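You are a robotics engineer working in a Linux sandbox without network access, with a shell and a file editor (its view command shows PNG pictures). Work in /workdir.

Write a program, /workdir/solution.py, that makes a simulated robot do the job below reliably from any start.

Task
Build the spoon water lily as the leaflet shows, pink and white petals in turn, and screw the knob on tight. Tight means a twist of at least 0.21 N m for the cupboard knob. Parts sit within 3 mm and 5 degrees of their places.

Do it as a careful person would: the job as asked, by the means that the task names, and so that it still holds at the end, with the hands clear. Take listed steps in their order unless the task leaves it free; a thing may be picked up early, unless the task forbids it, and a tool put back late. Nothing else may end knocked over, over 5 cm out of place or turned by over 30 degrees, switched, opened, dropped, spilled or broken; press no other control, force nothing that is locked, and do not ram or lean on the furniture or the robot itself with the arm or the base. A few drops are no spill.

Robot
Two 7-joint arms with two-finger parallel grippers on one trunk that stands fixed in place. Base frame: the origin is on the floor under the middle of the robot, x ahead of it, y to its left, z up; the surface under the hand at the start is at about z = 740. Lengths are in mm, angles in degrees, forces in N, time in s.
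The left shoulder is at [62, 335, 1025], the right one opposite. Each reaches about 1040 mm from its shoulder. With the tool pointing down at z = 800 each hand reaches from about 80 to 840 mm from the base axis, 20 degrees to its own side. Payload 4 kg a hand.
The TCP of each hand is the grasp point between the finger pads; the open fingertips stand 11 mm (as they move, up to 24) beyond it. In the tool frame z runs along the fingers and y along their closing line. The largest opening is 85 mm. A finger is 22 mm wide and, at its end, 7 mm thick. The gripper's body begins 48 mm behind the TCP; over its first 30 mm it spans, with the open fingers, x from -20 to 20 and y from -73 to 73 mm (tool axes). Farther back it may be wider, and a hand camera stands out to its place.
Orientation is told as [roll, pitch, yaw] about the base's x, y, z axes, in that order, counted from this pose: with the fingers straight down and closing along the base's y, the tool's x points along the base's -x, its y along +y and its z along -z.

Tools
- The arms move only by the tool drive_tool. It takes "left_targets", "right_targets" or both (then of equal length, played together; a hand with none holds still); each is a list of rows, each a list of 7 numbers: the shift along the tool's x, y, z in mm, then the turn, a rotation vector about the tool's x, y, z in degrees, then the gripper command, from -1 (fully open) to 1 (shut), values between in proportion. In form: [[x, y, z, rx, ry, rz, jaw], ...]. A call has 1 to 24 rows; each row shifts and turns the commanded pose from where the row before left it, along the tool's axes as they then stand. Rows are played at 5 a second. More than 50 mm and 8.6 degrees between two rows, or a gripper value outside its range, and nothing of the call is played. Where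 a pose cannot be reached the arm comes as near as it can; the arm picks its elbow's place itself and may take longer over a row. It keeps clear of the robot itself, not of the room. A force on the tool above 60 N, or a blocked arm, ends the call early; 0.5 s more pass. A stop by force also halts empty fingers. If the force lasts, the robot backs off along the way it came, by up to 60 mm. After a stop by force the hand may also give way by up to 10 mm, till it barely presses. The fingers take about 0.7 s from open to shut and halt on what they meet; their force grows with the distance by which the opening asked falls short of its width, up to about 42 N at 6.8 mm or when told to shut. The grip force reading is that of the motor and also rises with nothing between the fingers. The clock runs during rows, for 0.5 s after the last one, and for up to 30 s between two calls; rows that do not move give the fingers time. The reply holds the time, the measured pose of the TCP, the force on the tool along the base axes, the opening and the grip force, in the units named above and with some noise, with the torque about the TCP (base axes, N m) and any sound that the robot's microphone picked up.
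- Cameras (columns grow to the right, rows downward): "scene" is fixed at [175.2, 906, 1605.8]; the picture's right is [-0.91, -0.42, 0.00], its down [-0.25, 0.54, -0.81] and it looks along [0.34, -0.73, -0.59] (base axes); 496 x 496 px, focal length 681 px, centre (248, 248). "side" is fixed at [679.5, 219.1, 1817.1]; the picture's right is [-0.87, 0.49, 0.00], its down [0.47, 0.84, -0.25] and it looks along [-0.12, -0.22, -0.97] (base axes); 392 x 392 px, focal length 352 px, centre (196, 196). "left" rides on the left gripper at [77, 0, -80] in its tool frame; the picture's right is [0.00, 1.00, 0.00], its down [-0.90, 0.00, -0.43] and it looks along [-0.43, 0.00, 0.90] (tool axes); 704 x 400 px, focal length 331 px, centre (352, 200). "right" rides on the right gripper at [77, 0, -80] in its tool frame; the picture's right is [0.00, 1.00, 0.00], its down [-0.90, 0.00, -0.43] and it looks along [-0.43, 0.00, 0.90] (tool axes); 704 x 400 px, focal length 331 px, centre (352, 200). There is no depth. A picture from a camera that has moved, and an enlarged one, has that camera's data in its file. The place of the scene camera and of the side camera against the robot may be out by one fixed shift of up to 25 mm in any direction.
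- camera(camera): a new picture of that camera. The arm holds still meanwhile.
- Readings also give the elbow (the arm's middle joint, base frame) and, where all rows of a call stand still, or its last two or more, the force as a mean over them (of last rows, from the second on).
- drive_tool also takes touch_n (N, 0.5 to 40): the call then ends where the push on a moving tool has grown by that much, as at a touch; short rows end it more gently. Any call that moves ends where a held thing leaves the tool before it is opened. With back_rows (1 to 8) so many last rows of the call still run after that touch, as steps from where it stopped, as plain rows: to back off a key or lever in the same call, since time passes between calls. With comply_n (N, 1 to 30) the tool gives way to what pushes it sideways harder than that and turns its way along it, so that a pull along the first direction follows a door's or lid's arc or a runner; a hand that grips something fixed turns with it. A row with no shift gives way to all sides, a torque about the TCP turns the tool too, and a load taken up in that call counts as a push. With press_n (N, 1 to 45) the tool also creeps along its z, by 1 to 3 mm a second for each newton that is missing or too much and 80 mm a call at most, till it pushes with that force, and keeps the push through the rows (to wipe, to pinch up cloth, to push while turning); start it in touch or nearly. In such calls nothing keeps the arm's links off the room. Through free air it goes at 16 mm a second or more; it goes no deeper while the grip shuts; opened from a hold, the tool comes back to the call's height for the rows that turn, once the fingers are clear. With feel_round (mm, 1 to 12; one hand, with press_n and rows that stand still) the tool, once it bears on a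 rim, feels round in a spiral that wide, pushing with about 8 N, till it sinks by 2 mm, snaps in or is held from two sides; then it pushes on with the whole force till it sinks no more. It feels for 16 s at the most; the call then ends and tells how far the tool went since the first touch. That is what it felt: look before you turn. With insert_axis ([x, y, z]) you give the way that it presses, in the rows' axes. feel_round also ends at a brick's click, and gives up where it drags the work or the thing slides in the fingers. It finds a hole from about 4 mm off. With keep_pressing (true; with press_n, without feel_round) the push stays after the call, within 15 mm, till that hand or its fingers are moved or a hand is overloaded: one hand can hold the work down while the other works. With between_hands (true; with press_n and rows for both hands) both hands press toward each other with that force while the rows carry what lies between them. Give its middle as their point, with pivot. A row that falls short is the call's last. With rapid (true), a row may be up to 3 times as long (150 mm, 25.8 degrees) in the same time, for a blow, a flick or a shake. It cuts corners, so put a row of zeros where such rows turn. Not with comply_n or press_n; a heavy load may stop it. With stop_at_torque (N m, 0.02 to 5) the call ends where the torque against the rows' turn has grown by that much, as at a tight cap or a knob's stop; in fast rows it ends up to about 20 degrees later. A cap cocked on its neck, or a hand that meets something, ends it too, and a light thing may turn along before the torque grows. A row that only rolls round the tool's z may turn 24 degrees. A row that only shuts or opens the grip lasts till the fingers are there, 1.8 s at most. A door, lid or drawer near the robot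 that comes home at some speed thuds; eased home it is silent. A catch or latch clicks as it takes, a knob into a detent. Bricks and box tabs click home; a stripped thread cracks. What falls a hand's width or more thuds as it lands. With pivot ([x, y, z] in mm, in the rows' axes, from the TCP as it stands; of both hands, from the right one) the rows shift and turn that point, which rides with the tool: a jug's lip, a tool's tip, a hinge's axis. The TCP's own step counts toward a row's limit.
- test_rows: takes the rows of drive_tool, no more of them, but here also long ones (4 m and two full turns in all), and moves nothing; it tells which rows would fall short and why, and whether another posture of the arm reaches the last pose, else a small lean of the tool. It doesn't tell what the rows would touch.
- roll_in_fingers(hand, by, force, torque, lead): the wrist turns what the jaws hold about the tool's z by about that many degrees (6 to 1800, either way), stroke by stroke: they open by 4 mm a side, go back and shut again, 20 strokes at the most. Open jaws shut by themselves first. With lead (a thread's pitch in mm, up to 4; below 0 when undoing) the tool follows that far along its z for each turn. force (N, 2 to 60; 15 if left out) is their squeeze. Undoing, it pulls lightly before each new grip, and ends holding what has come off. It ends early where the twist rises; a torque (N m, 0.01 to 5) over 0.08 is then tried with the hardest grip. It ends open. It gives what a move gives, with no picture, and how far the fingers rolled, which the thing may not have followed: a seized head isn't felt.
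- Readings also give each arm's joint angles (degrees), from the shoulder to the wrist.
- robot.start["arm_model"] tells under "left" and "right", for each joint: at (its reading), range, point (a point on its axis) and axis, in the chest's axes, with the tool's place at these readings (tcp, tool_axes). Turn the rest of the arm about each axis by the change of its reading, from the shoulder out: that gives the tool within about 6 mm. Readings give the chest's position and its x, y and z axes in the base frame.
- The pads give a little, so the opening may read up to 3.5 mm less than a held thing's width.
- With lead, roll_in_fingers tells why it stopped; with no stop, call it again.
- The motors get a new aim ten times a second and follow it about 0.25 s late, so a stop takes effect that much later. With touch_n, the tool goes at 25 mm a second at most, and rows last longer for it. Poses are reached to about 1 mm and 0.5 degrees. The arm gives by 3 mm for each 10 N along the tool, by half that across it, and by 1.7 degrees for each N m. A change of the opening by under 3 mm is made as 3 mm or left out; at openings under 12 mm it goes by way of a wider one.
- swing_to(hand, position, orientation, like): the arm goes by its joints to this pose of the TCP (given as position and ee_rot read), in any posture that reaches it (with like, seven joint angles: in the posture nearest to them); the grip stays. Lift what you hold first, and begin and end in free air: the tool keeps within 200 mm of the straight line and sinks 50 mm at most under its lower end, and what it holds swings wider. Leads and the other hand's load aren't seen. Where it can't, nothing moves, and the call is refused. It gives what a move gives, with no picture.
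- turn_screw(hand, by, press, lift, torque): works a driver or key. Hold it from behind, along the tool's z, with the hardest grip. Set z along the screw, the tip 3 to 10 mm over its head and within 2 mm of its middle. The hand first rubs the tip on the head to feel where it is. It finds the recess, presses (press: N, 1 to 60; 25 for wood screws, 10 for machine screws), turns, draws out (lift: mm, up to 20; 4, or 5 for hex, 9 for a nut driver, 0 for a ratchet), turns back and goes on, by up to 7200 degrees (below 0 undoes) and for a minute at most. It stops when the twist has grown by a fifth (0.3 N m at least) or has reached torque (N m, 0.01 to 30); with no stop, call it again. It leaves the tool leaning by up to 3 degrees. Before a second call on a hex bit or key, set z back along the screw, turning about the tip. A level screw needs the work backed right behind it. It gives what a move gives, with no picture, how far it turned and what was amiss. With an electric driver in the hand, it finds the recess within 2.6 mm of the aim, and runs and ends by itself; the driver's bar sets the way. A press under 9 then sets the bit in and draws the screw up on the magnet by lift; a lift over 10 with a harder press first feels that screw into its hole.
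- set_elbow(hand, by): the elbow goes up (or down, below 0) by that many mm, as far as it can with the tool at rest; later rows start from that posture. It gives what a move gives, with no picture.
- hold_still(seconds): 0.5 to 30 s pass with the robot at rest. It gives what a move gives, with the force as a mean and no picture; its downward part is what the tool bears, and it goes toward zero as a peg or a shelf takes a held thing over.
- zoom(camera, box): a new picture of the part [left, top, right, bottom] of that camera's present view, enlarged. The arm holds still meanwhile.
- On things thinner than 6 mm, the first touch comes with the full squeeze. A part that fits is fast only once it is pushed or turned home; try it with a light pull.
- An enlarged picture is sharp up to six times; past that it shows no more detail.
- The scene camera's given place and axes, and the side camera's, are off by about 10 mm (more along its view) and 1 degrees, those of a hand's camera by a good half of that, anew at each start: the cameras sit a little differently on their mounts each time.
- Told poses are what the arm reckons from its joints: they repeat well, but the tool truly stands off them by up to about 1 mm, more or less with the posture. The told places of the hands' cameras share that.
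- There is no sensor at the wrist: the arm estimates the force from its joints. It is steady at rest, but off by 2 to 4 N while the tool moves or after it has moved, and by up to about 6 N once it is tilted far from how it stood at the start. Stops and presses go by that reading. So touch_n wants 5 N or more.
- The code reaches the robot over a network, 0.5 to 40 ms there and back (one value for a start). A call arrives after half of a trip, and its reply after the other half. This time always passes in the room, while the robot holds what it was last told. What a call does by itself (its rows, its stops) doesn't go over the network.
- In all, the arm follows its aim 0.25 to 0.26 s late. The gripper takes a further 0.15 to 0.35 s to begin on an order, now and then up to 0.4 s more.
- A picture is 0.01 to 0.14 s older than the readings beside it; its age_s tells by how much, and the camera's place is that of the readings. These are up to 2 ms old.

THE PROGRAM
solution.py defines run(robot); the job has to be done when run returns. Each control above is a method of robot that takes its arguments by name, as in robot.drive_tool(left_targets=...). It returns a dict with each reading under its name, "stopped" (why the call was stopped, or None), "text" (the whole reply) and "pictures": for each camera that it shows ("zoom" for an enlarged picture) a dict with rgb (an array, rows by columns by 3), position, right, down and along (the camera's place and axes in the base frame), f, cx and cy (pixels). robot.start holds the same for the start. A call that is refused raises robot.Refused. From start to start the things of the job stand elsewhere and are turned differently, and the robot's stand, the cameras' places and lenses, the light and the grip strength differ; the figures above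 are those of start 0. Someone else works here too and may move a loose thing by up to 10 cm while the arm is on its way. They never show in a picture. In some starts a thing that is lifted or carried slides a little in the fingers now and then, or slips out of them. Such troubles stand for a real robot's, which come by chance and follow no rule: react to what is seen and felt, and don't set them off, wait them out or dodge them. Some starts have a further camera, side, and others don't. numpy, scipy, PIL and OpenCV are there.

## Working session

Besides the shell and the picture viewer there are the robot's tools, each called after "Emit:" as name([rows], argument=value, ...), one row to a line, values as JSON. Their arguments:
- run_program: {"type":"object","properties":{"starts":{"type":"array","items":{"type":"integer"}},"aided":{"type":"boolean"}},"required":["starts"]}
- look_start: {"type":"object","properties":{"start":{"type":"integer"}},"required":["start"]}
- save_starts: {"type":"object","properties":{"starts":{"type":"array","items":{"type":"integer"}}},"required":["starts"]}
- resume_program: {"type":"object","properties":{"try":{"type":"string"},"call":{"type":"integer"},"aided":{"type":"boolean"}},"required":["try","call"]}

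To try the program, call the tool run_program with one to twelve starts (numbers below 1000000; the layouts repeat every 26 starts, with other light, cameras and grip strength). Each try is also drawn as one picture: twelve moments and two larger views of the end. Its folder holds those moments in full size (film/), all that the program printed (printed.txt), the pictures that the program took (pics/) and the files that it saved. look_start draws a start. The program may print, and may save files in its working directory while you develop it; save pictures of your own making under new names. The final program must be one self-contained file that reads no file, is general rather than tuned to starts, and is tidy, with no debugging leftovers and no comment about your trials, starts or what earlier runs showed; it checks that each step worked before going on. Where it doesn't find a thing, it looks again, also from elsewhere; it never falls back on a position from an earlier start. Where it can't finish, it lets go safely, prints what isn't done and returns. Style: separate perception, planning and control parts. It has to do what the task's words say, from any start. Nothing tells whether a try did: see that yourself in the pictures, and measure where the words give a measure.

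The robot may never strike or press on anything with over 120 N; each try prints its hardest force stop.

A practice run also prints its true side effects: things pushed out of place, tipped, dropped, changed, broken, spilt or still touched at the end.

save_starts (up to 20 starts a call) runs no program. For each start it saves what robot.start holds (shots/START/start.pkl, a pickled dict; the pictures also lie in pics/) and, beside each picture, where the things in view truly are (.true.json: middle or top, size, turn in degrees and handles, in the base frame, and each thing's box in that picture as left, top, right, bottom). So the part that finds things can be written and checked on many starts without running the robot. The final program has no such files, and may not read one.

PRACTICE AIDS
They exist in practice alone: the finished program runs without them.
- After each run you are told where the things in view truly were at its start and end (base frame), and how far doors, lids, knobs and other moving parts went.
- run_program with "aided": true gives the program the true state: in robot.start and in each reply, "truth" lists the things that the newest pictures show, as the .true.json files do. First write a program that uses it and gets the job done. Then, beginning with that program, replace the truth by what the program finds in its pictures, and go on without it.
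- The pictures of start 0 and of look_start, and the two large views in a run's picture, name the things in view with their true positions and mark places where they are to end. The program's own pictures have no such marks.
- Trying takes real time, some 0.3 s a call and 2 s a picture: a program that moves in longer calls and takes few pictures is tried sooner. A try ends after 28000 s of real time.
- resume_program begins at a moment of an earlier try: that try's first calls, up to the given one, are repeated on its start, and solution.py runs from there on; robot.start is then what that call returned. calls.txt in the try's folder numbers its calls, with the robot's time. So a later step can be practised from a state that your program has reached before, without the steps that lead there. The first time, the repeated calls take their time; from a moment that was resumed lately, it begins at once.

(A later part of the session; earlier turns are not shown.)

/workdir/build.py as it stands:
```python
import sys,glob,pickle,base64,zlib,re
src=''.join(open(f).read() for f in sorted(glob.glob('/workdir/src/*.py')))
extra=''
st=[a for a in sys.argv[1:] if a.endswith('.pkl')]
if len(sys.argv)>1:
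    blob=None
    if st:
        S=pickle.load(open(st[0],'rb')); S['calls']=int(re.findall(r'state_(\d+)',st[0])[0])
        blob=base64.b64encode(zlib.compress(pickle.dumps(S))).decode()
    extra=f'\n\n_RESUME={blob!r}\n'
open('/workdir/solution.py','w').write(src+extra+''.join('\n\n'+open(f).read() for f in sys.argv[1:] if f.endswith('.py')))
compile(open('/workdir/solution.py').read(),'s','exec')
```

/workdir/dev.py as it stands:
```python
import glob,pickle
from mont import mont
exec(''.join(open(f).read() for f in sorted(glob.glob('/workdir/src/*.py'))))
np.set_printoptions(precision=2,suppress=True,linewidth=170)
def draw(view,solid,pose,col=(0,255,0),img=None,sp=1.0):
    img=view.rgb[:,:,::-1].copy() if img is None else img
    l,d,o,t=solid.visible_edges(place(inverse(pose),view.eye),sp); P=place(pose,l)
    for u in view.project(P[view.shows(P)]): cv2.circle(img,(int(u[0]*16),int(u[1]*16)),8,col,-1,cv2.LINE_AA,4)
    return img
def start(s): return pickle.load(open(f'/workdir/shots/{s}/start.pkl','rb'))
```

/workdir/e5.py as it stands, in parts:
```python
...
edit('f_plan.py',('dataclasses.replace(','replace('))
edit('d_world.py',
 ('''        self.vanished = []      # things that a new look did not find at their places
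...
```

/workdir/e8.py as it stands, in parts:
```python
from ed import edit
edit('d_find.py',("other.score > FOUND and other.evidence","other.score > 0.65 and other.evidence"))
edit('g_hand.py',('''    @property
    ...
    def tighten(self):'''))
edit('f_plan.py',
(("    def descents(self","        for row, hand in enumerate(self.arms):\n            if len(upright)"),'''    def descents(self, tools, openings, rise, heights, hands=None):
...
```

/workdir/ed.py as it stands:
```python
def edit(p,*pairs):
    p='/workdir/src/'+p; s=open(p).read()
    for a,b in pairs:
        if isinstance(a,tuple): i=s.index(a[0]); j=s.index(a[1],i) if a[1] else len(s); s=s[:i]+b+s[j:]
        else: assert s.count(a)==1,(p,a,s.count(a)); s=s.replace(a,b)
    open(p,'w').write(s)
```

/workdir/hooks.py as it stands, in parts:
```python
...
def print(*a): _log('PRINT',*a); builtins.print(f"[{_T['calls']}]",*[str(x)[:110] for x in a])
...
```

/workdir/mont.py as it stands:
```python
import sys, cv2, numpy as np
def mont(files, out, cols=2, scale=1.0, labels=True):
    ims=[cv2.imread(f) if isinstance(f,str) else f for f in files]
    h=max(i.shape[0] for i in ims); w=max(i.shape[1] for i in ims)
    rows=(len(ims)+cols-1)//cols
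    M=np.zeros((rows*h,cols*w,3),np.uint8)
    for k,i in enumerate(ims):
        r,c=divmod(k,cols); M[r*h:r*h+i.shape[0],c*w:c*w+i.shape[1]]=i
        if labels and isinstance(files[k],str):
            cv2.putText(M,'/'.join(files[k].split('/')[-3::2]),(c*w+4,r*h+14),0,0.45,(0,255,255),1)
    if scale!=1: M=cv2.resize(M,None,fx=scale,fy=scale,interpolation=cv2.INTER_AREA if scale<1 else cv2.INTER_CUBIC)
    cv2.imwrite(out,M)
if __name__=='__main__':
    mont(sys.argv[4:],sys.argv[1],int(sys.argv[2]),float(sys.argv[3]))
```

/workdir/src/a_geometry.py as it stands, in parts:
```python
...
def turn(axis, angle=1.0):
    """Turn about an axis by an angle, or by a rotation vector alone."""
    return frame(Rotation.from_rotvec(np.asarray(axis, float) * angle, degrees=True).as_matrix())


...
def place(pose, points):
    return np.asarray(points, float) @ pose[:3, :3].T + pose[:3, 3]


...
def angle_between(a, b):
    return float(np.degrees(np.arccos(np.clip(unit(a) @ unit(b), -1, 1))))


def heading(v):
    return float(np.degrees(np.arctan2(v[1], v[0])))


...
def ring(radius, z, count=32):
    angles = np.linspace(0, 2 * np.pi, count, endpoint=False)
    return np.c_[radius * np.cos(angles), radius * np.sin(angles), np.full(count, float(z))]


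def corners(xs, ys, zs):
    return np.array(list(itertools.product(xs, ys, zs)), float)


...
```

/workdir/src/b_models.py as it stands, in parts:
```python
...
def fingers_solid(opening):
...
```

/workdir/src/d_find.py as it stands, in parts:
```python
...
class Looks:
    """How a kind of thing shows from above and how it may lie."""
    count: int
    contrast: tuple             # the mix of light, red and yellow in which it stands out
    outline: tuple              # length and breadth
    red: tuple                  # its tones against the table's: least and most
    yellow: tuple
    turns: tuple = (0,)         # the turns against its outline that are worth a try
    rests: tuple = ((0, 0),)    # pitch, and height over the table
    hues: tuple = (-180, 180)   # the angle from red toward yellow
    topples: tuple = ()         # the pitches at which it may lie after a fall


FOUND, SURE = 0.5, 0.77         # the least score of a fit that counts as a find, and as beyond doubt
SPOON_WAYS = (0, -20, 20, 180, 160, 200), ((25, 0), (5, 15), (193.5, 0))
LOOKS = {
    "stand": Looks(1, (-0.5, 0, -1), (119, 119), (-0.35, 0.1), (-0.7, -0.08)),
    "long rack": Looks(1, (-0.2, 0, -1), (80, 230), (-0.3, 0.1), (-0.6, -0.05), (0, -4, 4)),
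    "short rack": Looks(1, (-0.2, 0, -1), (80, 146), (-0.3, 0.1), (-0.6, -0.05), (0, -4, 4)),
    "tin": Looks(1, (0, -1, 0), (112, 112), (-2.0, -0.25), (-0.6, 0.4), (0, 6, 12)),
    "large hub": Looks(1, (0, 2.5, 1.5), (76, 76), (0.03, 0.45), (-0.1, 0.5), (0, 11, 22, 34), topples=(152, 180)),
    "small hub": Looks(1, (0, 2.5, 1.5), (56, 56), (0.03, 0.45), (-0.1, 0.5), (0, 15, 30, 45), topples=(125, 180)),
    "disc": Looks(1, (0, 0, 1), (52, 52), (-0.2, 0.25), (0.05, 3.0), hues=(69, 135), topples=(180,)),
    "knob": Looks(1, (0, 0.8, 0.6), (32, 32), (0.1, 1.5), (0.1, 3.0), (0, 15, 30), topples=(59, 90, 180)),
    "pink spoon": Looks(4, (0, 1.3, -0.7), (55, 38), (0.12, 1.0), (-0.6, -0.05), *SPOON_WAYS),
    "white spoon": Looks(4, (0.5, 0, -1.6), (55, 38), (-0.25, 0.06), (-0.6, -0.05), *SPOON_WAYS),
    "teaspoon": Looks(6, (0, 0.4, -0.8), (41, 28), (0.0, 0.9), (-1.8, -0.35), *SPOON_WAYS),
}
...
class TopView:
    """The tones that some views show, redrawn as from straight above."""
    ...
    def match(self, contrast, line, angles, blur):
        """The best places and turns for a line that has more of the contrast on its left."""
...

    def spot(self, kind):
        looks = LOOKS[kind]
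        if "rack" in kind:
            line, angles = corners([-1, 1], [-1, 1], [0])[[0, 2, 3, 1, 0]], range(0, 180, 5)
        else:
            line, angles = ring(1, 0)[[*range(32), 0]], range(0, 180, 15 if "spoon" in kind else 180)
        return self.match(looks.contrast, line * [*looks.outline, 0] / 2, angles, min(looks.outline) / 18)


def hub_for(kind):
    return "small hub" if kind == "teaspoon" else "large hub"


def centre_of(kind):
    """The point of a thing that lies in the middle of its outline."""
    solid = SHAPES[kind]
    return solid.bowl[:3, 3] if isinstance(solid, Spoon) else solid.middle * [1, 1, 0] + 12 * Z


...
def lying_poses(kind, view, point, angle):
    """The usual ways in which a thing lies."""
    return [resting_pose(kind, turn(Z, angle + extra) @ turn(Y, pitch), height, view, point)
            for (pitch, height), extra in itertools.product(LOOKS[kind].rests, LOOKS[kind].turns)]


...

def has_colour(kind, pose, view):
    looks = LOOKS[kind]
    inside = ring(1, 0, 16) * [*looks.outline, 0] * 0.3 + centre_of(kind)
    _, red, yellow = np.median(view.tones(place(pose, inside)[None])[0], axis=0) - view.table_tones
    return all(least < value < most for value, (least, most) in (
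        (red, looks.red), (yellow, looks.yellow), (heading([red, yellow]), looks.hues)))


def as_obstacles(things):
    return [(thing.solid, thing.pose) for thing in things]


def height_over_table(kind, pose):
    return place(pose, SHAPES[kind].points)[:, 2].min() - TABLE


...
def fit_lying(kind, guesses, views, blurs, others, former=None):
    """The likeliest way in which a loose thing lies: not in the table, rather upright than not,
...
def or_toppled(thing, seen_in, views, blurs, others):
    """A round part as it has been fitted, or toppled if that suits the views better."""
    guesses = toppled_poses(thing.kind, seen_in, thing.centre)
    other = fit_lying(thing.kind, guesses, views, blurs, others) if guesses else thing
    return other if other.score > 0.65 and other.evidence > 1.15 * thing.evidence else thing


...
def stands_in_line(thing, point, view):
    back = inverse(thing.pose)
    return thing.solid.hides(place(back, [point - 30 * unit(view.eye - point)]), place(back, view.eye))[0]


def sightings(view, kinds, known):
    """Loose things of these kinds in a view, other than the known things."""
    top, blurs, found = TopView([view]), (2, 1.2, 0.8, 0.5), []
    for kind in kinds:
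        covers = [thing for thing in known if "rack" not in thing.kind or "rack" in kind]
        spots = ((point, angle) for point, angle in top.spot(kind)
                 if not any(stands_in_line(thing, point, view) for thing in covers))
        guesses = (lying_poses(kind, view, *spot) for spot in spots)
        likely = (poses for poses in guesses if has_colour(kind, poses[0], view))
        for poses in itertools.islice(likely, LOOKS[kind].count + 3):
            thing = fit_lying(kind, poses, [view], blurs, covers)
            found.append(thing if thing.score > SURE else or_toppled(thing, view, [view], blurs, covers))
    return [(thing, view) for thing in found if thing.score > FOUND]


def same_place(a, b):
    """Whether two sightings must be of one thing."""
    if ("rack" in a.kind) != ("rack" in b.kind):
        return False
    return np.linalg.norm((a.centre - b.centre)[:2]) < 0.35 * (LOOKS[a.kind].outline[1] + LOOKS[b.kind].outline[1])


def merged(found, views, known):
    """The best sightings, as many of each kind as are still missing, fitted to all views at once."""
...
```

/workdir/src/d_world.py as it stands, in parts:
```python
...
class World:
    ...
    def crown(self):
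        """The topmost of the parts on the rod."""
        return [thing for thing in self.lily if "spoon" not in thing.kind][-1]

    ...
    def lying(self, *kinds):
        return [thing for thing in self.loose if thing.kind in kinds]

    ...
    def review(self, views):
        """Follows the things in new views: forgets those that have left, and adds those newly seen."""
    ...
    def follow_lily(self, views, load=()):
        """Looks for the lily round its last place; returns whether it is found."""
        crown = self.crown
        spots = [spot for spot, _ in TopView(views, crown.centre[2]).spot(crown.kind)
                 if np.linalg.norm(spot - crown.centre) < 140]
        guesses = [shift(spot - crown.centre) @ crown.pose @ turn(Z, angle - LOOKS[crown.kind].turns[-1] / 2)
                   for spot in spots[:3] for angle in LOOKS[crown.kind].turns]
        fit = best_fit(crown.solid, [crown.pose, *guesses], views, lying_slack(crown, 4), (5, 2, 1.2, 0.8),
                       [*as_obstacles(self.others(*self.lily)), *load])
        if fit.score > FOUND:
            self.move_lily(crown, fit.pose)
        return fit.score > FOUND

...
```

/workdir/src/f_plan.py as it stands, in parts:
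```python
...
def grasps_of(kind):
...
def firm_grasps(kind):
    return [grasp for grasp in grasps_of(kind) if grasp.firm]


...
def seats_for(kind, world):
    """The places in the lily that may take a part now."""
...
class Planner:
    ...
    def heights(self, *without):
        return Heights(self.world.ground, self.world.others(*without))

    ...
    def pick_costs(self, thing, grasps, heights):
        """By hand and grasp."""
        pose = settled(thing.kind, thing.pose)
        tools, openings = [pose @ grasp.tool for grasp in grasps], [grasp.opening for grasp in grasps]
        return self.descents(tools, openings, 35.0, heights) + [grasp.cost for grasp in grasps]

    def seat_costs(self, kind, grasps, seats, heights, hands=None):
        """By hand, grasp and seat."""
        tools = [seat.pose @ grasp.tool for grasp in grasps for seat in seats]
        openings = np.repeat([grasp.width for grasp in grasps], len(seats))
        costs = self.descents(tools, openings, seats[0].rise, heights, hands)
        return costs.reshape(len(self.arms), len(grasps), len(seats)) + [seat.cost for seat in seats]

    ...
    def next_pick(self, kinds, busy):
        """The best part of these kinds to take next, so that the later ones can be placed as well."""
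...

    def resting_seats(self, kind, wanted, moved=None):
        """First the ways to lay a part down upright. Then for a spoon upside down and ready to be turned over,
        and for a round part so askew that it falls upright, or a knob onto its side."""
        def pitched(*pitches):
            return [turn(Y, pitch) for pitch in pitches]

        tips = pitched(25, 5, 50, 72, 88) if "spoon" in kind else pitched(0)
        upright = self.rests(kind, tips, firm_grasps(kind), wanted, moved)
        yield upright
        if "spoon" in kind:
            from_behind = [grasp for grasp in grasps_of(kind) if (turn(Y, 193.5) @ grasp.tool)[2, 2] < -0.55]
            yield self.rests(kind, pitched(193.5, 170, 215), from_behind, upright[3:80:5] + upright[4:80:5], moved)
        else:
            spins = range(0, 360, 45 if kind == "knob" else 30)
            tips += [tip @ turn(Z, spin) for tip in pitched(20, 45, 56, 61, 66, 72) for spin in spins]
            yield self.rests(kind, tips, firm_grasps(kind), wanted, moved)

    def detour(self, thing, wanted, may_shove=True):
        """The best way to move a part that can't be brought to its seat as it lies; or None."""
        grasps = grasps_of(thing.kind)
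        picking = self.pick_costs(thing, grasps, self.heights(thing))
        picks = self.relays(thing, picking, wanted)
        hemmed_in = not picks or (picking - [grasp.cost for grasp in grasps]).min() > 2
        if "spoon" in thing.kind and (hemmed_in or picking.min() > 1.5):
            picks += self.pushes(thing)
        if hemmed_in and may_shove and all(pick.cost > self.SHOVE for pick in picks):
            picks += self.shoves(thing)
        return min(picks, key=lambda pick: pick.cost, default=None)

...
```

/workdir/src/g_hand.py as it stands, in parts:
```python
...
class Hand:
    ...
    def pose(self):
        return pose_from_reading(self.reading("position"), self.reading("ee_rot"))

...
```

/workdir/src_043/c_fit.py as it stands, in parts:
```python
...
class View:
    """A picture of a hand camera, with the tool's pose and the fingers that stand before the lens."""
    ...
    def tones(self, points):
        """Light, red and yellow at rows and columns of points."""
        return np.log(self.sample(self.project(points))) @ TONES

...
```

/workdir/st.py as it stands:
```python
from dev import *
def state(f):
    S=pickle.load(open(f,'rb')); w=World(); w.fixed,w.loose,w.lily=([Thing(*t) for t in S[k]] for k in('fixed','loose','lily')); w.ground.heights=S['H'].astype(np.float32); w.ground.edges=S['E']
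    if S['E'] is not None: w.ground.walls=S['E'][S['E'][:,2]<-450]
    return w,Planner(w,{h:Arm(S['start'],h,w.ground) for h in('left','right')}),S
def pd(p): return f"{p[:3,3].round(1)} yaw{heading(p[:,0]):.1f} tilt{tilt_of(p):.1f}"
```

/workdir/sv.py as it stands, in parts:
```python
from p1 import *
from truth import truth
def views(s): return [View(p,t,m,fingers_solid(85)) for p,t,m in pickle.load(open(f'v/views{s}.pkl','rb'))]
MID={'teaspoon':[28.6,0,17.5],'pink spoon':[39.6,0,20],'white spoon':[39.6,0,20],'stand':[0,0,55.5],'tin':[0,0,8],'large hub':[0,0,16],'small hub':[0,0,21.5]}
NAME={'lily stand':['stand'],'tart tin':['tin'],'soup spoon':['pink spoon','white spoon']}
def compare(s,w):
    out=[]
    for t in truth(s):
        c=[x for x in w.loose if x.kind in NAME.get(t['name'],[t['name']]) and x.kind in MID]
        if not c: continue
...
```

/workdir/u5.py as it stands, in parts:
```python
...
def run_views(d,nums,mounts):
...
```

```bash
cd /workdir; python lg.py -b runs/049_start69 | cut -c1-170 | tail -60; ls runs/049_start69 | head -80 | tr '\n' ' '
```

```text
== runs/049_start69
     102 153s survey missing [] cpu52
102 l tin (539,-248) t0 p21 l33 sN c0.1 ch.61[0.7,-0.5,0.1|-0.9,-1.0,-3.5] in[0.6,-1.9,-2.2] ok.63[-0.7,-0.8,-1.2|0.2]
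137 r large (531,-372) t0 p-10 l20 sN c0.8 ch.82[0.9,-0.7,-0.0|-0.0,-0.2,8.5] me.74[-1.5,1.1,0.4|-0.1,0.0,1.2] in[0.1,-0.9,-1.4] ok.83[-0.0,-0.9,-0.8|0.1]
179 r teaspoon (585,-9) t26 p5 l30 CLEAR w8 sN c0.1 ch.79[-1.4,0.1,0.0|-0.6,3.5,0.0]
     203 call swing_to {} stopped: stopped (right hand): the held thing left the tool {'heard': 'thud'} [493.1, -7.4, 937.6] [2.5, 0.4, -0.3] 0.0 [-0.03, 0.28, 0.0]
     203 323s PRINT Trying again: a swing was stopped: stopped (right hand): the held thing left the tool; the commanded pose is now the measured one.
     220 334s review -pink spoon [509.8 -12.4 740.3] yaw-40.1 tilt23.0; +teaspoon [ 436.4 -251.9 740.6] yaw36.5 tilt29.5 s0.81; +pink spoon [555.3 -46.6 740.5] yaw-36.7 t
220 l long (641,286) t0 p-0 l0 DRAG w80 sN c6.2
     258 384s drag pull [-25. 0. 0.] moved {'long rack': array([-24.9, -0.5, 0. ])} 
427 r pink (555,-46) t24 p5 l29 s4 c0.8 me.79[-1.2,1.7,-1.7|0.0,0.0,-0.1] ch.80[-3.0,0.1,0.8|0.2,7.7,-0.1]
     455 call drive_tool {'touch_n': 14} stopped: stopped in row 6 (right hand): the held thing left the tool {'heard': 'thud'} [460.4, -0.3, 863.4] [0.4, 0.4, 0.5] 0.0 [
     455 669s PRINT Trying again: a move was stopped: stopped in row 6 (right hand): the held thing left the tool; the commanded pose is now the measured one.
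602 l long (617,286) t0 p-0 l0 DRAG w80 sN c6.0
     641 894s drag pull [25. 0. 0.] moved {'long rack': array([-0.3, 0.2, 0. ])} 
680 l small (410,-148) t0 p-0 l0 sN c0.2 ch.84[0.7,0.1,-0.2|0.1,-0.4,-9.2] T in[-0.0,-0.2,-0.8] ok.84[-0.2,-0.0,-0.7|0.4]
719 r teaspoon (436,-251) t30 p10 l39 s0 c1.1 ch.81[-1.4,0.3,0.7|0.5,4.8,-0.2] in[-0.7,0.3,-1.7] ok.80[-0.2,0.0,-1.3|0.8]
1088 r teaspoon (885,-308) t28 p-0 l30 RELAY w8 s3 c2.8 ch.75[-0.2,-0.5,-0.1|-0.9,0.2,3.0] ch.76[0.0,-3.4,-0.3|-8.7,-0.1,-1.3]
1182 r disc (602,-484) t0 p-10 l20 sN c0.8
     1204 call swing_to {} stopped: stopped (right hand): the held thing left the tool {'heard': 'thud'} [675.4, -252.6, 904.6] [-0.9, 3.4, 0.7] 12.8 [-0.25, -0.13, -0.28
     1204 1642s PRINT Trying again: a swing was stopped: stopped (right hand): the held thing left the tool; the commanded pose is now the measured one.
     1220 1652s review +disc [ 768. -311.6 752.3] yaw-179.9 tilt180.0 s0.84
1220 r disc (768,-311) t180 p137 l47 RELAY w52 sN c9.4
     1268 1723s review +disc [452.6 25.9 752.3] yaw178.4 tilt180.0 s0.85
1268 l disc (452,25) t180 p-141 l58 RELAY w52 sN c8.3
     1291 call swing_to {} stopped: stopped (left hand): the held thing left the tool {'heard': 'thud'} [458.0, 34.1, 1030.2] [0.3, 1.2, 1.2] 17.9 [0.14, 0.27, 0.38]
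     1291 1763s PRINT Trying again: a swing was stopped: stopped (left hand): the held thing left the tool; the commanded pose is now the measured one.
     1308 1775s review +disc [492.2 16.1 752.8] yaw179.1 tilt180.0 s0.86
1308 r disc (492,16) t180 p-141 l58 RELAY w52 sN c8.3
     1364 1856s look_over [485. 1. 769.] ['disc'] 
     1380 1868s look_over [615. 1. 769.] ['disc'] 
     1395 1878s look_over [485. 131. 769.] ['disc'] 
     1411 1892s look_over [355. 1. 769.] ['disc'] 
     1427 1903s look_over [ 485. -129. 769.] ['disc'] 
     1444 1917s look_over [533. 647. 740.] ['disc'] 
     1460 1929s look_over [622. 645. 740.] ['disc'] 
     1467 1932s look_over [534. 731. 740.] ['disc'] 
     1474 1935s look_over [623. 715. 740.] ['disc'] 
     1483 1943s look_over [ 400. -450. 740.] ['disc'] 
     1491 1948s look_over [ 720. -450. 740.] ['disc'] 
     1506 1956s look_over [ 400. -150. 740.] ['disc'] 
     1523 1969s look_over [ 720. -150. 740.] ['disc'] 
     1539 1981s look_over [400. 150. 740.] ['disc'] 
     1554 1992s look_over [720. 150. 740.] ['disc'] 
     1571 2008s review -short rack [ 689.1 -215.4 740.5] yaw174.4 tilt0.0
     1571 2008s look_over [400. 450. 740.] ['short rack', 'disc'] cpu3
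     1586 2021s review -knob [ 369.2 -356.3 740.9] yaw-14.2 tilt0.0; +short rack [ 689.9 -212.2 740. ] yaw174.5 tilt0.0 s0.82; +knob [ 373.2 -345.6 740. ] yaw27.4 tilt0.0
     1586 2021s look_over [720. 450. 740.] ['disc'] cpu7
     1632 2071s survey missing ['disc'] cpu9
     1632 2071s PRINT Stopped: a disc is nowhere to be seen. Not built in: disc, knob.
calls.txt film film.png fit fit_0113_close_in.jpg fit_0119_check_hold.jpg fit_0123_measure_base.jpg fit_0125_check_hold.jpg fit_0129_check_hold.jpg fit_0137_confirm.jpg fit_0150_close_in.jpg fit_0156_check_hold.jpg fit_0160_measure_base.jpg fit_0162_check_hold.jpg fit_0166_check_hold.jpg fit_0179_confirm.jpg fit_0193_close_in.jpg fit_0200_check_hold.jpg fit_0232_close_in.jpg fit_0269_close_in.jpg fit_0277_check_hold.jpg fit_0282_measure_base.jpg fit_0284_check_hold.jpg fit_0288_check_hold.jpg fit_0290_measure_base.jpg fit_0298_confirm.jpg fit_0310_close_in.jpg fit_0320_check_hold.jpg fit_0325_measure_base.jpg fit_0327_check_hold.jpg fit_0331_check_hold.jpg fit_0333_measure_base.jpg fit_0342_confirm.jpg fit_0353_close_in.jpg fit_0363_check_hold.jpg fit_0368_measure_base.jpg fit_0370_check_hold.jpg fit_0374_check_hold.jpg fit_0376_measure_base.jpg fit_0384_confirm.jpg fit_0396_close_in.jpg fit_0406_check_hold.jpg fit_0411_measure_base.jpg fit_0413_check_hold.jpg fit_0417_check_hold.jpg fit_0419_measure_base.jpg fit_0427_confirm.jpg fit_0441_close_in.jpg fit_0447_check_hold.jpg fit_0451_measure_base.jpg fit_0453_check_hold.jpg fit_0484_close_in.jpg fit_0493_check_hold.jpg fit_0499_measure_base.jpg fit_0501_check_hold.jpg fit_0505_check_hold.jpg fit_0507_measure_base.jpg fit_0517_confirm.jpg fit_0532_close_in.jpg fit_0539_check_hold.jpg fit_0545_measure_base.jpg fit_0547_check_hold.jpg fit_0551_check_hold.jpg fit_0553_measure_base.jpg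 fit_0561_confirm.jpg fit_0572_close_in.jpg fit_0578_check_hold.jpg fit_0582_measure_base.jpg fit_0584_check_hold.jpg fit_0588_check_hold.jpg fit_0590_measure_base.jpg fit_0602_confirm.jpg fit_0613_close_in.jpg fit_0652_close_in.jpg fit_0658_check_hold.jpg fit_0663_measure_base.jpg fit_0665_check_hold.jpg fit_0669_check_hold.jpg fit_0671_measure_base.jpg fit_0680_confirm.jpg 
```

```bash
cd /workdir; ls runs/049_start69/pics | sed -n '1,2000p' | awk -F_ '$1>=1380 && $1<=1445' | grep png | tr '\n' ' '; ls runs/049_start69/state_1*; python mont.py v/m.png 2 1 runs/049_start69/pics/1415_right.png runs/049_start69/pics/1423_right.png runs/049_start69/pics/1431_right.png runs/049_start69/pics/1439_right.png
```

```text
1381_zoom.png 1384_zoom.png 1393_zoom.png 1404_zoom.png 1415_right.png 1416_zoom.png 1417_zoom.png 1418_zoom.png 1419_zoom.png 1423_right.png 1424_zoom.png 1425_zoom.png 1426_zoom.png 1427_zoom.png 1431_right.png 1432_zoom.png 1433_zoom.png 1434_zoom.png 1435_zoom.png 1439_right.png 1440_zoom.png 1441_zoom.png 1442_zoom.png 1443_zoom.png runs/049_start69/state_1044.pkl
runs/049_start69/state_1088.pkl
runs/049_start69/state_1142.pkl
runs/049_start69/state_1182.pkl
runs/049_start69/state_1204.pkl
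runs/049_start69/state_1220.pkl
runs/049_start69/state_1268.pkl
runs/049_start69/state_1291.pkl
runs/049_start69/state_1308.pkl
runs/049_start69/state_1634.pkl
```

View /workdir/v/m.png

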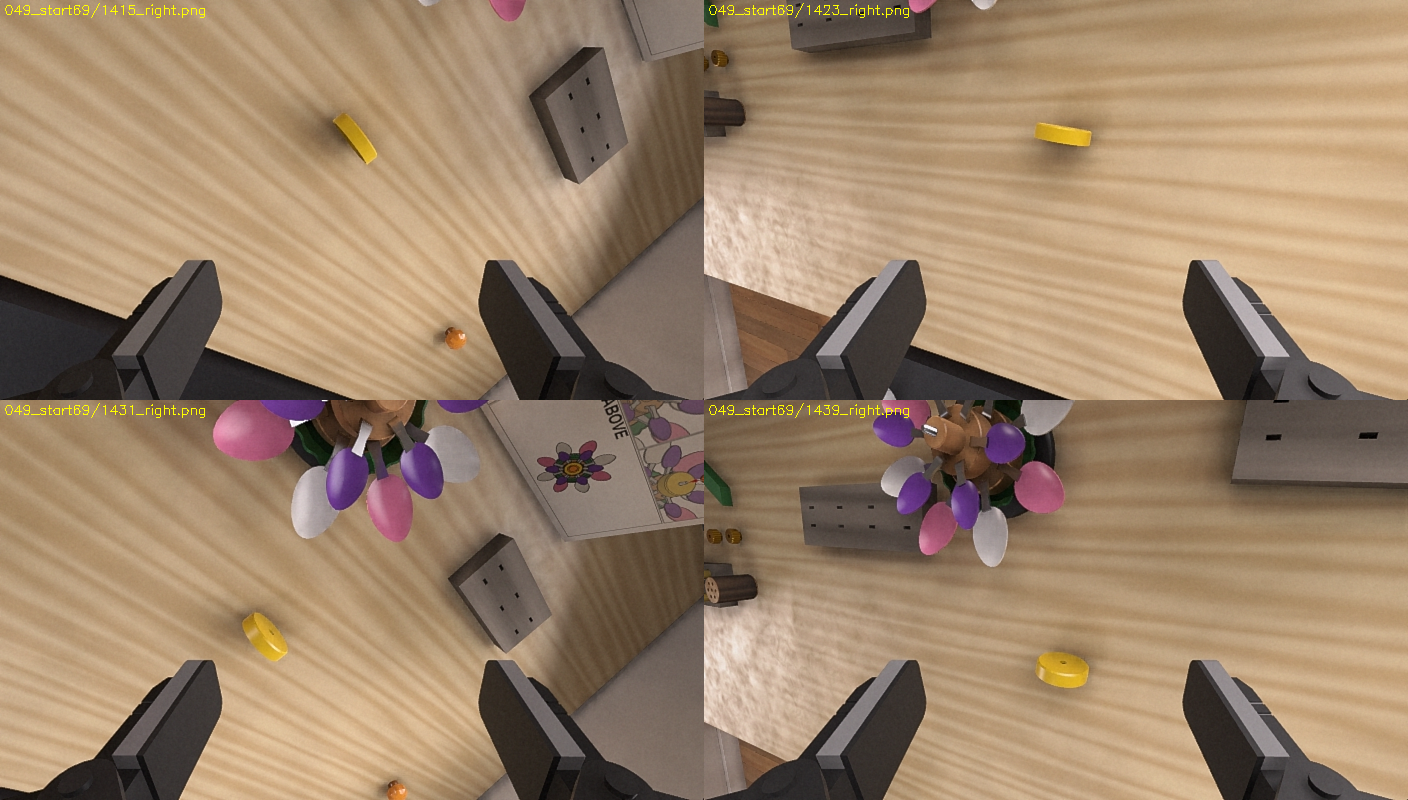

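```bash
cd /workdir; rm -rf src_049; cp -r src src_049; cat > z1.py <<'E'
from st import *
import time
w,P,S=state('runs/049_start69/state_1308.pkl')
t,=w.lying('disc'); grasps=grasps_of('disc'); H=P.heights(t); picking=P.pick_costs(t,grasps,H); wanted=seats_for('disc',w)
print(len(grasps),np.isfinite(picking).sum(1),picking.min(1))
for pitch in (20,45,56,61,66,72,80,90):
    t0=time.time()
    rests=P.rests('disc',[turn(Y,0)]+[turn(Y,pitch)@turn(Z,s) for s in range(0,360,30)],firm_grasps('disc'),wanted,t)
    out=[]
    for row,hand in enumerate(P.arms):
        best=[k for k in np.argsort(picking[row]) if np.isfinite(picking[row,k])][:60]
        placing=P.seat_costs('disc',[grasps[k] for k in best],rests,H,[hand]); c=picking[row,best]+placing[row].min(1)
        out.append((hand,round(c.min(),2),int(c.argmin()),int(np.isfinite(c).argmax())))
    print(pitch,out,round(time.time()-t0))
E
python z1.py; grep -n "let_go\|check_hold" runs/049_start69/log.txt | tail -8 | cut -c1-200
```

```text
3996 [823 827] [4.4 4.4]
20 [('left', np.float64(inf), 0, 0), ('right', np.float64(inf), 0, 0)] 1
45 [('left', np.float64(inf), 0, 0), ('right', np.float64(inf), 0, 0)] 1
56 [('left', np.float64(inf), 0, 0), ('right', np.float64(inf), 0, 0)] 1
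61 [('left', np.float64(inf), 0, 0), ('right', np.float64(inf), 0, 0)] 1
66 [('left', np.float64(8.17), 35, 35), ('right', np.float64(8.1), 19, 19)] 1
72 [('left', np.float64(8.33), 3, 3), ('right', np.float64(8.29), 19, 5)] 2
80 [('left', np.float64(8.6), 3, 0), ('right', np.float64(8.59), 5, 0)] 3
90 [('left', np.float64(9.01), 3, 0), ('right', np.float64(9.01), 5, 0)] 4
251:[1202 1639s]    check_hold d=[ 0.79  0.09 -0.11] r=[0.6 0.4 0.4] score 0.82 n132 
260:[1237 1678s]    check_hold d=[ 0.2  -0.61 -0.19] r=[ 0.1 -0.1  0.2] score 0.77 n284 
262:[1245 1702s]    check_hold d=[-0.29  0.1   0.  ] r=[-0.1  0.   0.2] score 0.77 n284 
263:[1250 1708s]    let_go [484.3  -3.6 765.1] yaw17.0 tilt72.1  
268:[1288 1757s]    check_hold d=[0.41 0.63 0.28] r=[ 0.2 -0.5  0.2] score 0.76 n288 
277:[1331 1814s]    check_hold d=[ 0.62 -0.42  0.02] r=[ 0.4 -0.5  0. ] score 0.77 n295 
279:[1341 1836s]    check_hold d=[-0.04  0.   -0.17] r=[ 0.5 -0.3 -0. ] score 0.79 n296 
280:[1346 1842s]    let_go [474.    0.9 765.6] yaw-80.2 tilt72.1  
```

```bash
cd /workdir; cat > z2.py <<'E'
from ed import edit
edit('d_find.py',
('''    topples: tuple = ()         # the pitches at which it may lie after a fall
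''','''    topples: tuple = ()         # the pitches at which it may lie after a fall
    edgewise: tuple = ()        # its outline if it stands on its rim

    def suits(self, tones):
        _, red, yellow = tones
        return all(least < value < most for value, (least, most) in (
            (red, self.red), (yellow, self.yellow), (heading([red, yellow]), self.hues)))
'''),
(('    "large hub": Looks(','    "knob": Looks('),
'''    "large hub": Looks(1, (0, 2.5, 1.5), (76, 76), (0.03, 0.45), (-0.1, 0.5), (0, 11, 22, 34),
                       topples=(180, 152, 90), edgewise=(88, 36)),
    "small hub": Looks(1, (0, 2.5, 1.5), (56, 56), (0.03, 0.45), (-0.1, 0.5), (0, 15, 30, 45),
                       topples=(180, 125, 90), edgewise=(64, 36)),
    "disc": Looks(1, (0, 0, 1), (52, 52), (-0.2, 0.25), (0.05, 3.0), hues=(69, 135),
                  topples=(180, 90), edgewise=(58, 22)),
'''),
('topples=(59, 90, 180))','topples=(180, 90, 59))'),
(('    def spot(self, kind):','\n\ndef hub_for'),
'''    def spot(self, kind, outline):
        """The places and turns at which a kind of thing may show with that outline."""
        if "rack" in kind:
            line, angles = corners([-1, 1], [-1, 1], [0])[[0, 2, 3, 1, 0]], range(0, 180, 5)
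        else:
            line, angles = ring(1, 0)[[*range(32), 0]], range(0, 180, 15 if np.ptp(outline) else 180)
        return self.match(LOOKS[kind].contrast, line * [*outline, 0] / 2, angles, min(outline) / 18)
'''),
(('def has_colour(','def as_obstacles'),
'''def has_colour(kind, view, pose, outline):
    inside = ring(1, 0, 16) * [*outline, 0] * 0.3 + centre_of(kind)
    return LOOKS[kind].suits(np.median(view.tones(place(pose, inside)[None])[0], axis=0) - view.table_tones)


'''),
(('def sightings(','def same_place'),
'''def sightings(view, kinds, known):
    """Loose things of these kinds in a view, other than the known things."""
    def candidates(kind, outline, covers):
        guesses = (lying_poses(kind, view, point, angle) for point, angle in top.spot(kind, outline)
                   if not any(stands_in_line(thing, point, view) for thing in covers))
        likely = (poses for poses in guesses if has_colour(kind, view, poses[0], outline))
        for poses in itertools.islice(likely, LOOKS[kind].count + 3):
            thing = fit_lying(kind, poses, [view], blurs, covers)
            thing = thing if thing.score > SURE else or_toppled(thing, view, [view], blurs, covers)
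            if thing.score > FOUND:
                yield thing

    top, blurs, found = TopView([view]), (2, 1.2, 0.8, 0.5), []
    for kind in kinds:
        looks, covers = LOOKS[kind], [thing for thing in known if "rack" not in thing.kind or "rack" in kind]
        things = list(candidates(kind, looks.outline, covers))
        if looks.edgewise and all(thing.score < SURE for thing in things):
            things += filter(is_toppled, candidates(kind, looks.edgewise, covers))
        found += things
    return [(thing, view) for thing in found]


'''))
edit('d_world.py',('.spot(crown.kind)\n','.spot(crown.kind, LOOKS[crown.kind].outline)\n'))
edit('f_plan.py',
(('    def resting_seats(','    def detour('),
'''    def resting_seats(self, kind, wanted, moved=None):
        """Sets of ways to put a part down, the best set first: upright; for a round part, so askew that it
        falls upright; and toppled, but with room to be turned over."""
        def pitched(*pitches, spins=(0,)):
            return [turn(Y, pitch) @ turn(Z, spin) for pitch in pitches for spin in spins]

        def from_above(pitch):
            return [grasp for grasp in grasps_of(kind) if (turn(Y, pitch) @ grasp.tool)[2, 2] < -0.55]

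        tips = pitched(25, 5, 50, 72, 88) if "spoon" in kind else pitched(0)
        upright = self.rests(kind, tips, firm_grasps(kind), wanted, moved)
        yield upright
        if "spoon" in kind:
            yield self.rests(kind, pitched(193.5, 170, 215), from_above(193.5), upright[3:80:5] + upright[4:80:5], moved)
        else:
            spins = range(0, 360, 45 if kind == "knob" else 30)
            yield self.rests(kind, tips + pitched(20, 45, 56, 61, 66, spins=spins), firm_grasps(kind), wanted, moved)
            for pitch in LOOKS[kind].topples:
                yield self.rests(kind, pitched(pitch, spins=spins), from_above(pitch), [], moved)

'''))
E
PYTHONPATH=/workdir python z2.py; cat > z3.py <<'E'
from y3 import *
import time
d='runs/049_start69'; w,P,S=state(d+'/state_1634.pkl')
V=[View(p,t,m,fingers_solid(85)) for p,t,m in run_views(d,[(n,'right') for n in (1415,1423,1431,1439)],S['mounts'])]
for v in V:
    t0=time.time(); print([(pd(t.pose),round(t.score,2)) for t,_ in sightings(v,['disc'],w.things)],round(time.time()-t0,1))
for vs in (V[:2],V[2:],V[:1],V[1:2],V[2:3],V[3:]):
    w,P,S=state(d+'/state_1634.pkl'); w.review(vs); print([(pd(t.pose),round(t.score,2),round(height_over_table(t.kind,t.pose),1)) for t in w.lying('disc')])
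t,=w.lying('disc'); t0=time.time(); p=P.next_pick(['disc'],'right'); print(p.hand,p.cost,p.direct,angle_between((t.pose@p.grasp.tool)[:3,2],-Z),time.time()-t0)
E
python z3.py; cat y2.py
```

```text
from sv import *
import sys
for s in map(int,sys.argv[1:]):
    t0=time.time(); w=World(); w.survey(views(s))
    pickle.dump(([(t.kind,t.pose,t.score) for t in w.fixed],[(t.kind,t.pose,t.score) for t in w.loose],w.ground.heights,w.ground.edges),open(f'v/w{s}.pkl','wb'))
    try: o=compare(s,w)
    except Exception as e: o=[(0,0)]
    print(s,'missing',w.missing(),'leaflet',len(w.fixed),'med %.1f'%np.median([a[0] for a in o]),'minscore %.2f'%min(t.score for t in w.loose),[(round(a[0]),round(a[1]),a[2]) for a in o if a[0]>5 or abs(a[1])>8],[(t.kind,round(tilt_of(t.pose))) for t in w.loose if tilt_of(t.pose)>(40 if 'spoon' in t.kind else 5)],'%.0fs'%(time.time()-t0),flush=True)Traceback (most recent call last):
  File "/workdir/z3.py", line 6, in <module>
    t0=time.time(); print([(pd(t.pose),round(t.score,2)) for t,_ in sightings(v,['disc'],w.things)],round(time.time()-t0,1))
                            ^^
NameError: name 'pd' is not defined. Did you mean: 'd'?
```

```bash
cd /workdir; sed -i 's/^import time/import time\nfrom st import pd/' z3.py; python z3.py
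```

```text
[('[478.3  -3.7 766. ] yaw-100.1 tilt90.0', 0.82)] 0.4
[('[478.7   0.9 766. ] yaw-81.3 tilt89.7', 0.82)] 0.7
[('[476.8  -3.5 766. ] yaw-60.9 tilt89.1', 0.83)] 1.0
[('[477.6   0.3 766. ] yaw-63.8 tilt89.3', 0.8)] 0.9
[('[478.4  -1.1 766. ] yaw-98.8 tilt89.9', 0.85, np.float64(0.0))]
[('[478.9  -1.1 766. ] yaw-92.3 tilt89.6', 0.84, np.float64(0.0))]
[('[478.4  -4.3 766. ] yaw-99.3 tilt90.0', 0.84, np.float64(0.0))]
[('[478.7   0.9 766. ] yaw-70.8 tilt89.7', 0.84, np.float64(0.0))]
[('[476.8  -3.5 766. ] yaw-72.6 tilt89.1', 0.84, np.float64(0.0))]
[('[477.5   0.3 766. ] yaw-77.7 tilt89.3', 0.83, np.float64(0.0))]
right 3.5933032116271075 False 26.35212044260229 3.0842816829681396
```

```bash
cd /workdir; sed -n 1344,1353p runs/049_start69/calls.txt | cut -c1-150; python build.py hooks.py runs/049_start69/state_1308.pkl; (python y2.py 0 3 5 9 12 15 17 21 > v/y2.log 2>&1 &)
```

```text
1344 1840.5 s drive_tool
1345 1841.6 s drive_tool
1346 1842.5 s drive_tool
1347 1843.7 s drive_tool
1348 1845.0 s drive_tool
1349 1847.5 s swing_to
1350 1850.0 s swing_to
1351 1851.0 s hold_still
1352 1851.0 s camera
1353 1851.0 s zoom
```

Emit:
resume_program(try="049_start69", call=1349)

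```text
start 69: the program ran to its end; ended at 2387 s after 249 calls; force stops 0; side effects: none; picture: runs/050_start69/film.png
truly, at the start (base frame, mm): lily stand middle [695.0, 75.0, 795.0], turned -80.0 degrees; tart tin middle [540.0, -249.0, 748.0], turned -96.0 degrees; large hub middle [531.0, -373.0, 756.0], turned -97.0 degrees; soup spoon middle [563.0, 296.0, 743.0], turned 99.0 degrees; soup spoon middle [381.0, 319.0, 743.0], turned -71.0 degrees; soup spoon middle [505.0, 406.0, 743.0], turned 113.0 degrees; soup spoon middle [543.0, -41.0, 743.0], turned -40.0 degrees; soup spoon middle [518.0, 190.0, 743.0], turned 136.0 degrees; soup spoon middle [697.0, 230.0, 743.0], turned -84.0 degrees; soup spoon middle [750.0, 294.0, 743.0], turned 23.0 degrees; soup spoon middle [694.0, 508.0, 743.0], turned -92.0 degrees; small hub middle [415.0, -148.0, 761.0], turned -2.0 degrees; teaspoon middle [561.0, 13.0, 742.0], turned 137.0 degrees; teaspoon middle [649.0, -393.0, 742.0], turned 0.0 degrees; teaspoon middle [658.0, -277.0, 760.0], turned 91.0 degrees; teaspoon middle [672.0, -90.0, 742.0], turned 0.0 degrees
truly, at the end (base frame, mm): lily stand middle [695.0, 75.0, 795.0], turned -80.0 degrees; tart tin middle [696.0, 74.0, 770.0], turned -80.0 degrees; large hub middle [695.0, 76.0, 780.0], turned -30.0 degrees; soup spoon middle [713.0, 8.0, 787.0], turned -75.0 degrees; soup spoon middle [635.0, 110.0, 787.0], turned 150.0 degrees; soup spoon middle [678.0, 143.0, 787.0], turned 105.0 degrees; soup spoon middle [660.0, 16.0, 787.0], turned -120.0 degrees; soup spoon middle [628.0, 58.0, 787.0], turned -165.0 degrees; soup spoon middle [756.0, 41.0, 787.0], turned -30.0 degrees; soup spoon middle [762.0, 94.0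, 787.0], turned 15.0 degrees; soup spoon middle [730.0, 136.0, 787.0], turned 60.0 degrees; small hub middle [695.0, 75.0, 818.0], turned -162.0 degrees; teaspoon middle [649.0, 60.0, 817.0], turned -162.0 degrees; teaspoon middle [731.0, 42.0, 817.0], turned -42.0 degrees; teaspoon middle [706.0, 122.0, 817.0], turned 78.0 degrees; teaspoon middle [659.0, 108.0, 817.0], turned 138.0 degrees
[1319] Trying again: the disc lies otherwise than it seemed.
[1554] The lily is built, and its knob is tightened with about 0.28 N m.
```

```bash
cd /workdir; cut -c1-200 runs/050_start69/log.txt; cat v/y2.log
```

```text
[1308 1848s] TAKE right disc [492.2  16.1 752.8] yaw179.1 tilt180.0 pitch-136 roll-51 w52 lean63 RELAY slot None cost 8.1
[1319 1871s]    close_in FAIL score 0.82 n162 [480.5  -2.6 766.1] yaw51.3 tilt89.3
[1319 1871s] PRINT Trying again: the disc lies otherwise than it seemed.
[1319 1871s]    at right [  8.  68.  -3.  75. -56.  78. 144.] [497.   7. 796.] open 64.3
[1320 1873s] TAKE right disc [480.5  -2.6 766.1] yaw51.3 tilt89.3 pitch-63 roll0 w52 lean26 RELAY slot None cost 3.6
[1334 1898s]    close_in d=[ 2.03  1.32 -0.57] r=[ 0.1  0.4 -0.7] score 0.81 n297 
[1344 1909s]    check_hold d=[-0.9   1.04  0.01] r=[ 0.7 -0.1  1.2] score 0.81 n125 
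[1344 1909s]    take width 50.6  
[1352 1930s]    check_hold d=[ 0.   -0.08  1.96] r=[-0.3  2.8 -1.9] score 0.80 n123 
[1357 1936s]    let_go [ 479.9 -109.4  740.5] yaw135.3 tilt0.1  
[1375 1949s]    review +disc [ 480.9 -108.8  740. ] yaw-2.8 tilt0.0 s0.85
[1375 1949s]    look_over [ 480. -109.  753.] []  
[1375 1949s] TAKE left disc [ 480.9 -108.8  740. ] yaw-2.8 tilt0.0 pitch-0 roll-0 w52 lean0 direct slot None cost 0.3
[1388 1977s]    close_in d=[ 1.18 -0.92  0.16] r=[0.1 0.  0.8] score 0.82 n296 
[1396 1986s]    check_hold d=[ 1.01 -0.55  0.02] r=[-0.   0.2 -0.1] score 0.80 n126 
[1396 1986s]    take width 51.8  
[1400 1991s]    measure_base d=[-0.68  0.21  0.22] r=[-0.1  0.2 -0.4] score 0.77 n55 
[1402 1992s]    check_hold d=[0.17 0.07 0.33] r=[-0.3 -0.7  0. ] score 0.82 n126 
[1407 2008s]    check_hold d=[-0.19  0.01 -0.19] r=[0.3 0.5 0.3] score 0.78 n125 
[1413 2016s]    insert slot None lean 0 d=[-0.08 -0.29 -1.74] r=[ 0.1  0.1 -0.1] F=[1.4 1.4 6.3]  
[1416 2019s]    let_go [696.4  75.8 829.4] yaw149.9 tilt0.1  
[1418 2020s]    confirm d=[-0.1   0.33 -1.18] r=[1.  0.3 0.2] score 0.83 n124 
[1418 2020s] TAKE right knob [ 369.2 -356.3  740.9] yaw-14.2 tilt0.0 pitch10 roll-0 w31 lean10 RELAY slot None cost 0.3
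[1432 2045s]    close_in d=[ 0.86  0.01 -0.08] r=[-0.   0.  -0.4] score 0.76 n198 
[1441 2055s]    check_hold d=[0.72 1.23 0.82] r=[-0.6  0.4 -0.1] score 0.70 n74 
[1441 2055s]    take width 31.4  
[1447 2066s]    check_hold d=[0.18 0.04 0.13] r=[ 1.  -0.1 -1.1] score 0.73 n73 
[1449 2068s]    call drive_tool {'touch_n': 6} stopped: stopped in row 6 (right hand): touch {} [371.5, 0.1, 776.7] [0.1, 0.6, 1.6] 31.4 [-0.17, 0.02, 0.09]
[1452 2073s]    let_go [370.9   0.4 741.7] yaw-0.0 tilt0.3  
[1468 2084s]    review +knob [369.1  -0.1 740. ] yaw44.7 tilt0.0 s0.82
[1468 2084s]    look_over [371.   0. 754.] []  cpu4
[1468 2084s] TAKE left knob [369.1  -0.1 740. ] yaw44.7 tilt0.0 pitch-0 roll-0 w31 lean0 direct slot None cost 0.4
[1481 2115s]    close_in d=[ 0.66 -1.97  1.55] r=[0.  0.  0.7] score 0.71 n181 
[1487 2122s]    check_hold d=[ 0.53 -0.06  0.38] r=[ 1.2 -0.  -0.2] score 0.72 n77 
[1487 2122s]    take width 31.4  
[1492 2129s]    measure_base d=[ 0.06 -0.34 -0.58] r=[ 0.   0.2 -0.1] score 0.75 n41 
[1494 2130s]    check_hold d=[ 0.17 -0.3   0.09] r=[-1.4 -0.4 -0. ] score 0.66 n75 
[1500 2144s]    check_hold d=[-0.07  0.21 -0.05] r=[ 1.7 -0.  -1.7] score 0.63 n76 
[1507 2151s]    call drive_tool {'touch_n': 7} stopped: stopped in row 4 (left hand): touch {} [697.0, 73.8, 886.6] [3.2, 1.1, 1.9] 31.4 [-0.07, 0.64, 0.02]
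[1510 2154s]    check_hold d=[-0.03  0.03 -0.03] r=[-0.2 -0.1  0.2] score 0.64 n76 
[1512 2155s]    call drive_tool {'touch_n': 7} stopped: stopped in row 4 (left hand): touch {} [694.8, 74.2, 883.0] [-2.1, 3.6, 2.9] 31.4 [-0.35, 0.31, 0.19]
[1512 2157s]    insert slot None lean 2 d=[ 1.49 -1.14 -0.23] r=[-0.4 -0.2 -0.2] F=[-2.1  3.6  2.9]  
[1513 2157s]    call roll_in_fingers {} stopped: None {'fingers rolled': 720.0, 'strokes': 5} [695.0, 75.5, 881.5] [1.4, 2.0, 0.7] 46.1 [-0.18, 0.11, 0.23]
[1518 2224s]    call roll_in_fingers {} stopped: None {'fingers rolled': 720.0, 'strokes': 5} [695.4, 76.1, 880.5] [1.7, 1.9, 2.3] 46.7 [-0.3, 0.34, 0.11]
[1523 2284s]    call roll_in_fingers {} stopped: it turns too hard, or the strokes slip, at about 0.28 N m {'fingers rolled': 680.0, 'strokes': 6} [696.5, 75.5, 875.0] [1.5, 0.6, 1.0] 45.4 [0.04, 0.24
[1551 2378s]    tighten 0.280 d=[-0.66  0.3   0.59] r=[-0.  -0.  44.1]  
[1554 2381s]    let_go [693.7  74.8 843.5] yaw-35.0 tilt2.3  
[1554 2381s] PRINT The lily is built, and its knob is tightened with about 0.28 N m.
[1557 2388s] END cpu 23
0 missing [] leaflet 1 med 2.2 minscore 0.74 [] [] 67s
3 missing [] leaflet 1 med 2.0 minscore 0.73 [] [('knob', 48)] 57s
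5 missing [] leaflet 1 med 1.7 minscore 0.75 [] [] 63s
9 missing [] leaflet 1 med 1.9 minscore 0.76 [] [] 64s
12 missing [] leaflet 1 med 1.5 minscore 0.75 [] [] 58s
15 missing [] leaflet 1 med 1.4 minscore 0.75 [] [] 54s
17 missing [] leaflet 1 med 1.6 minscore 0.77 [] [] 63s
21 missing [] leaflet 1 med 1.7 minscore 0.72 [] [('teaspoon', 167), ('knob', 51)] 56s
```

```bash
cd /workdir; python build.py; awk 'length>120{print FILENAME":"FNR": "length}' src/*.py; python - <<'E'
import ast,re,collections
s=open('solution.py').read(); t=ast.parse(s)
names=set()
for n in ast.walk(t):
    if isinstance(n,(ast.FunctionDef,ast.ClassDef)): names.add(n.name)
    if isinstance(n,ast.Name) and isinstance(n.ctx,ast.Store): names.add(n.id)
    if isinstance(n,ast.Attribute) and isinstance(n.ctx,ast.Store): names.add(n.attr)
    if isinstance(n,ast.arg): names.add(n.arg)
    if isinstance(n,ast.alias): names.add((n.asname or n.name))
loads=collections.Counter([n.id for n in ast.walk(t) if isinstance(n,ast.Name) and isinstance(n.ctx,ast.Load)]+[n.attr for n in ast.walk(t) if isinstance(n,ast.Attribute) and isinstance(n.ctx,ast.Load)])
print([n for n in names if not loads[n]])
for f in ast.walk(t):
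    if isinstance(f,ast.FunctionDef):
        st={n.id for n in ast.walk(f) if isinstance(n,ast.Name) and isinstance(n.ctx,ast.Store)}|{a.arg for a in f.args.args}
        ld={n.id for n in ast.walk(f) if isinstance(n,ast.Name) and isinstance(n.ctx,ast.Load)}
        u=st-ld-{'_','self'}
        if u: print(f.name,u)
E
sed -n 1,12p src/a_geometry.py
```

```text
src/d_find.py:343: 121
src/f_plan.py:353: 121
src/f_plan.py:423: 121
src/f_plan.py:486: 121
src/g_hand.py:157: 122
src/h_skills.py:339: 129
['force', '_']
seat_costs {'kind'}
import collections
import contextlib
import functools
import itertools
from dataclasses import dataclass, field, replace

import cv2
import numpy as np
from scipy.optimize import least_squares, linear_sum_assignment
from scipy.spatial import ConvexHull
from scipy.spatial.transform import Rotation
```

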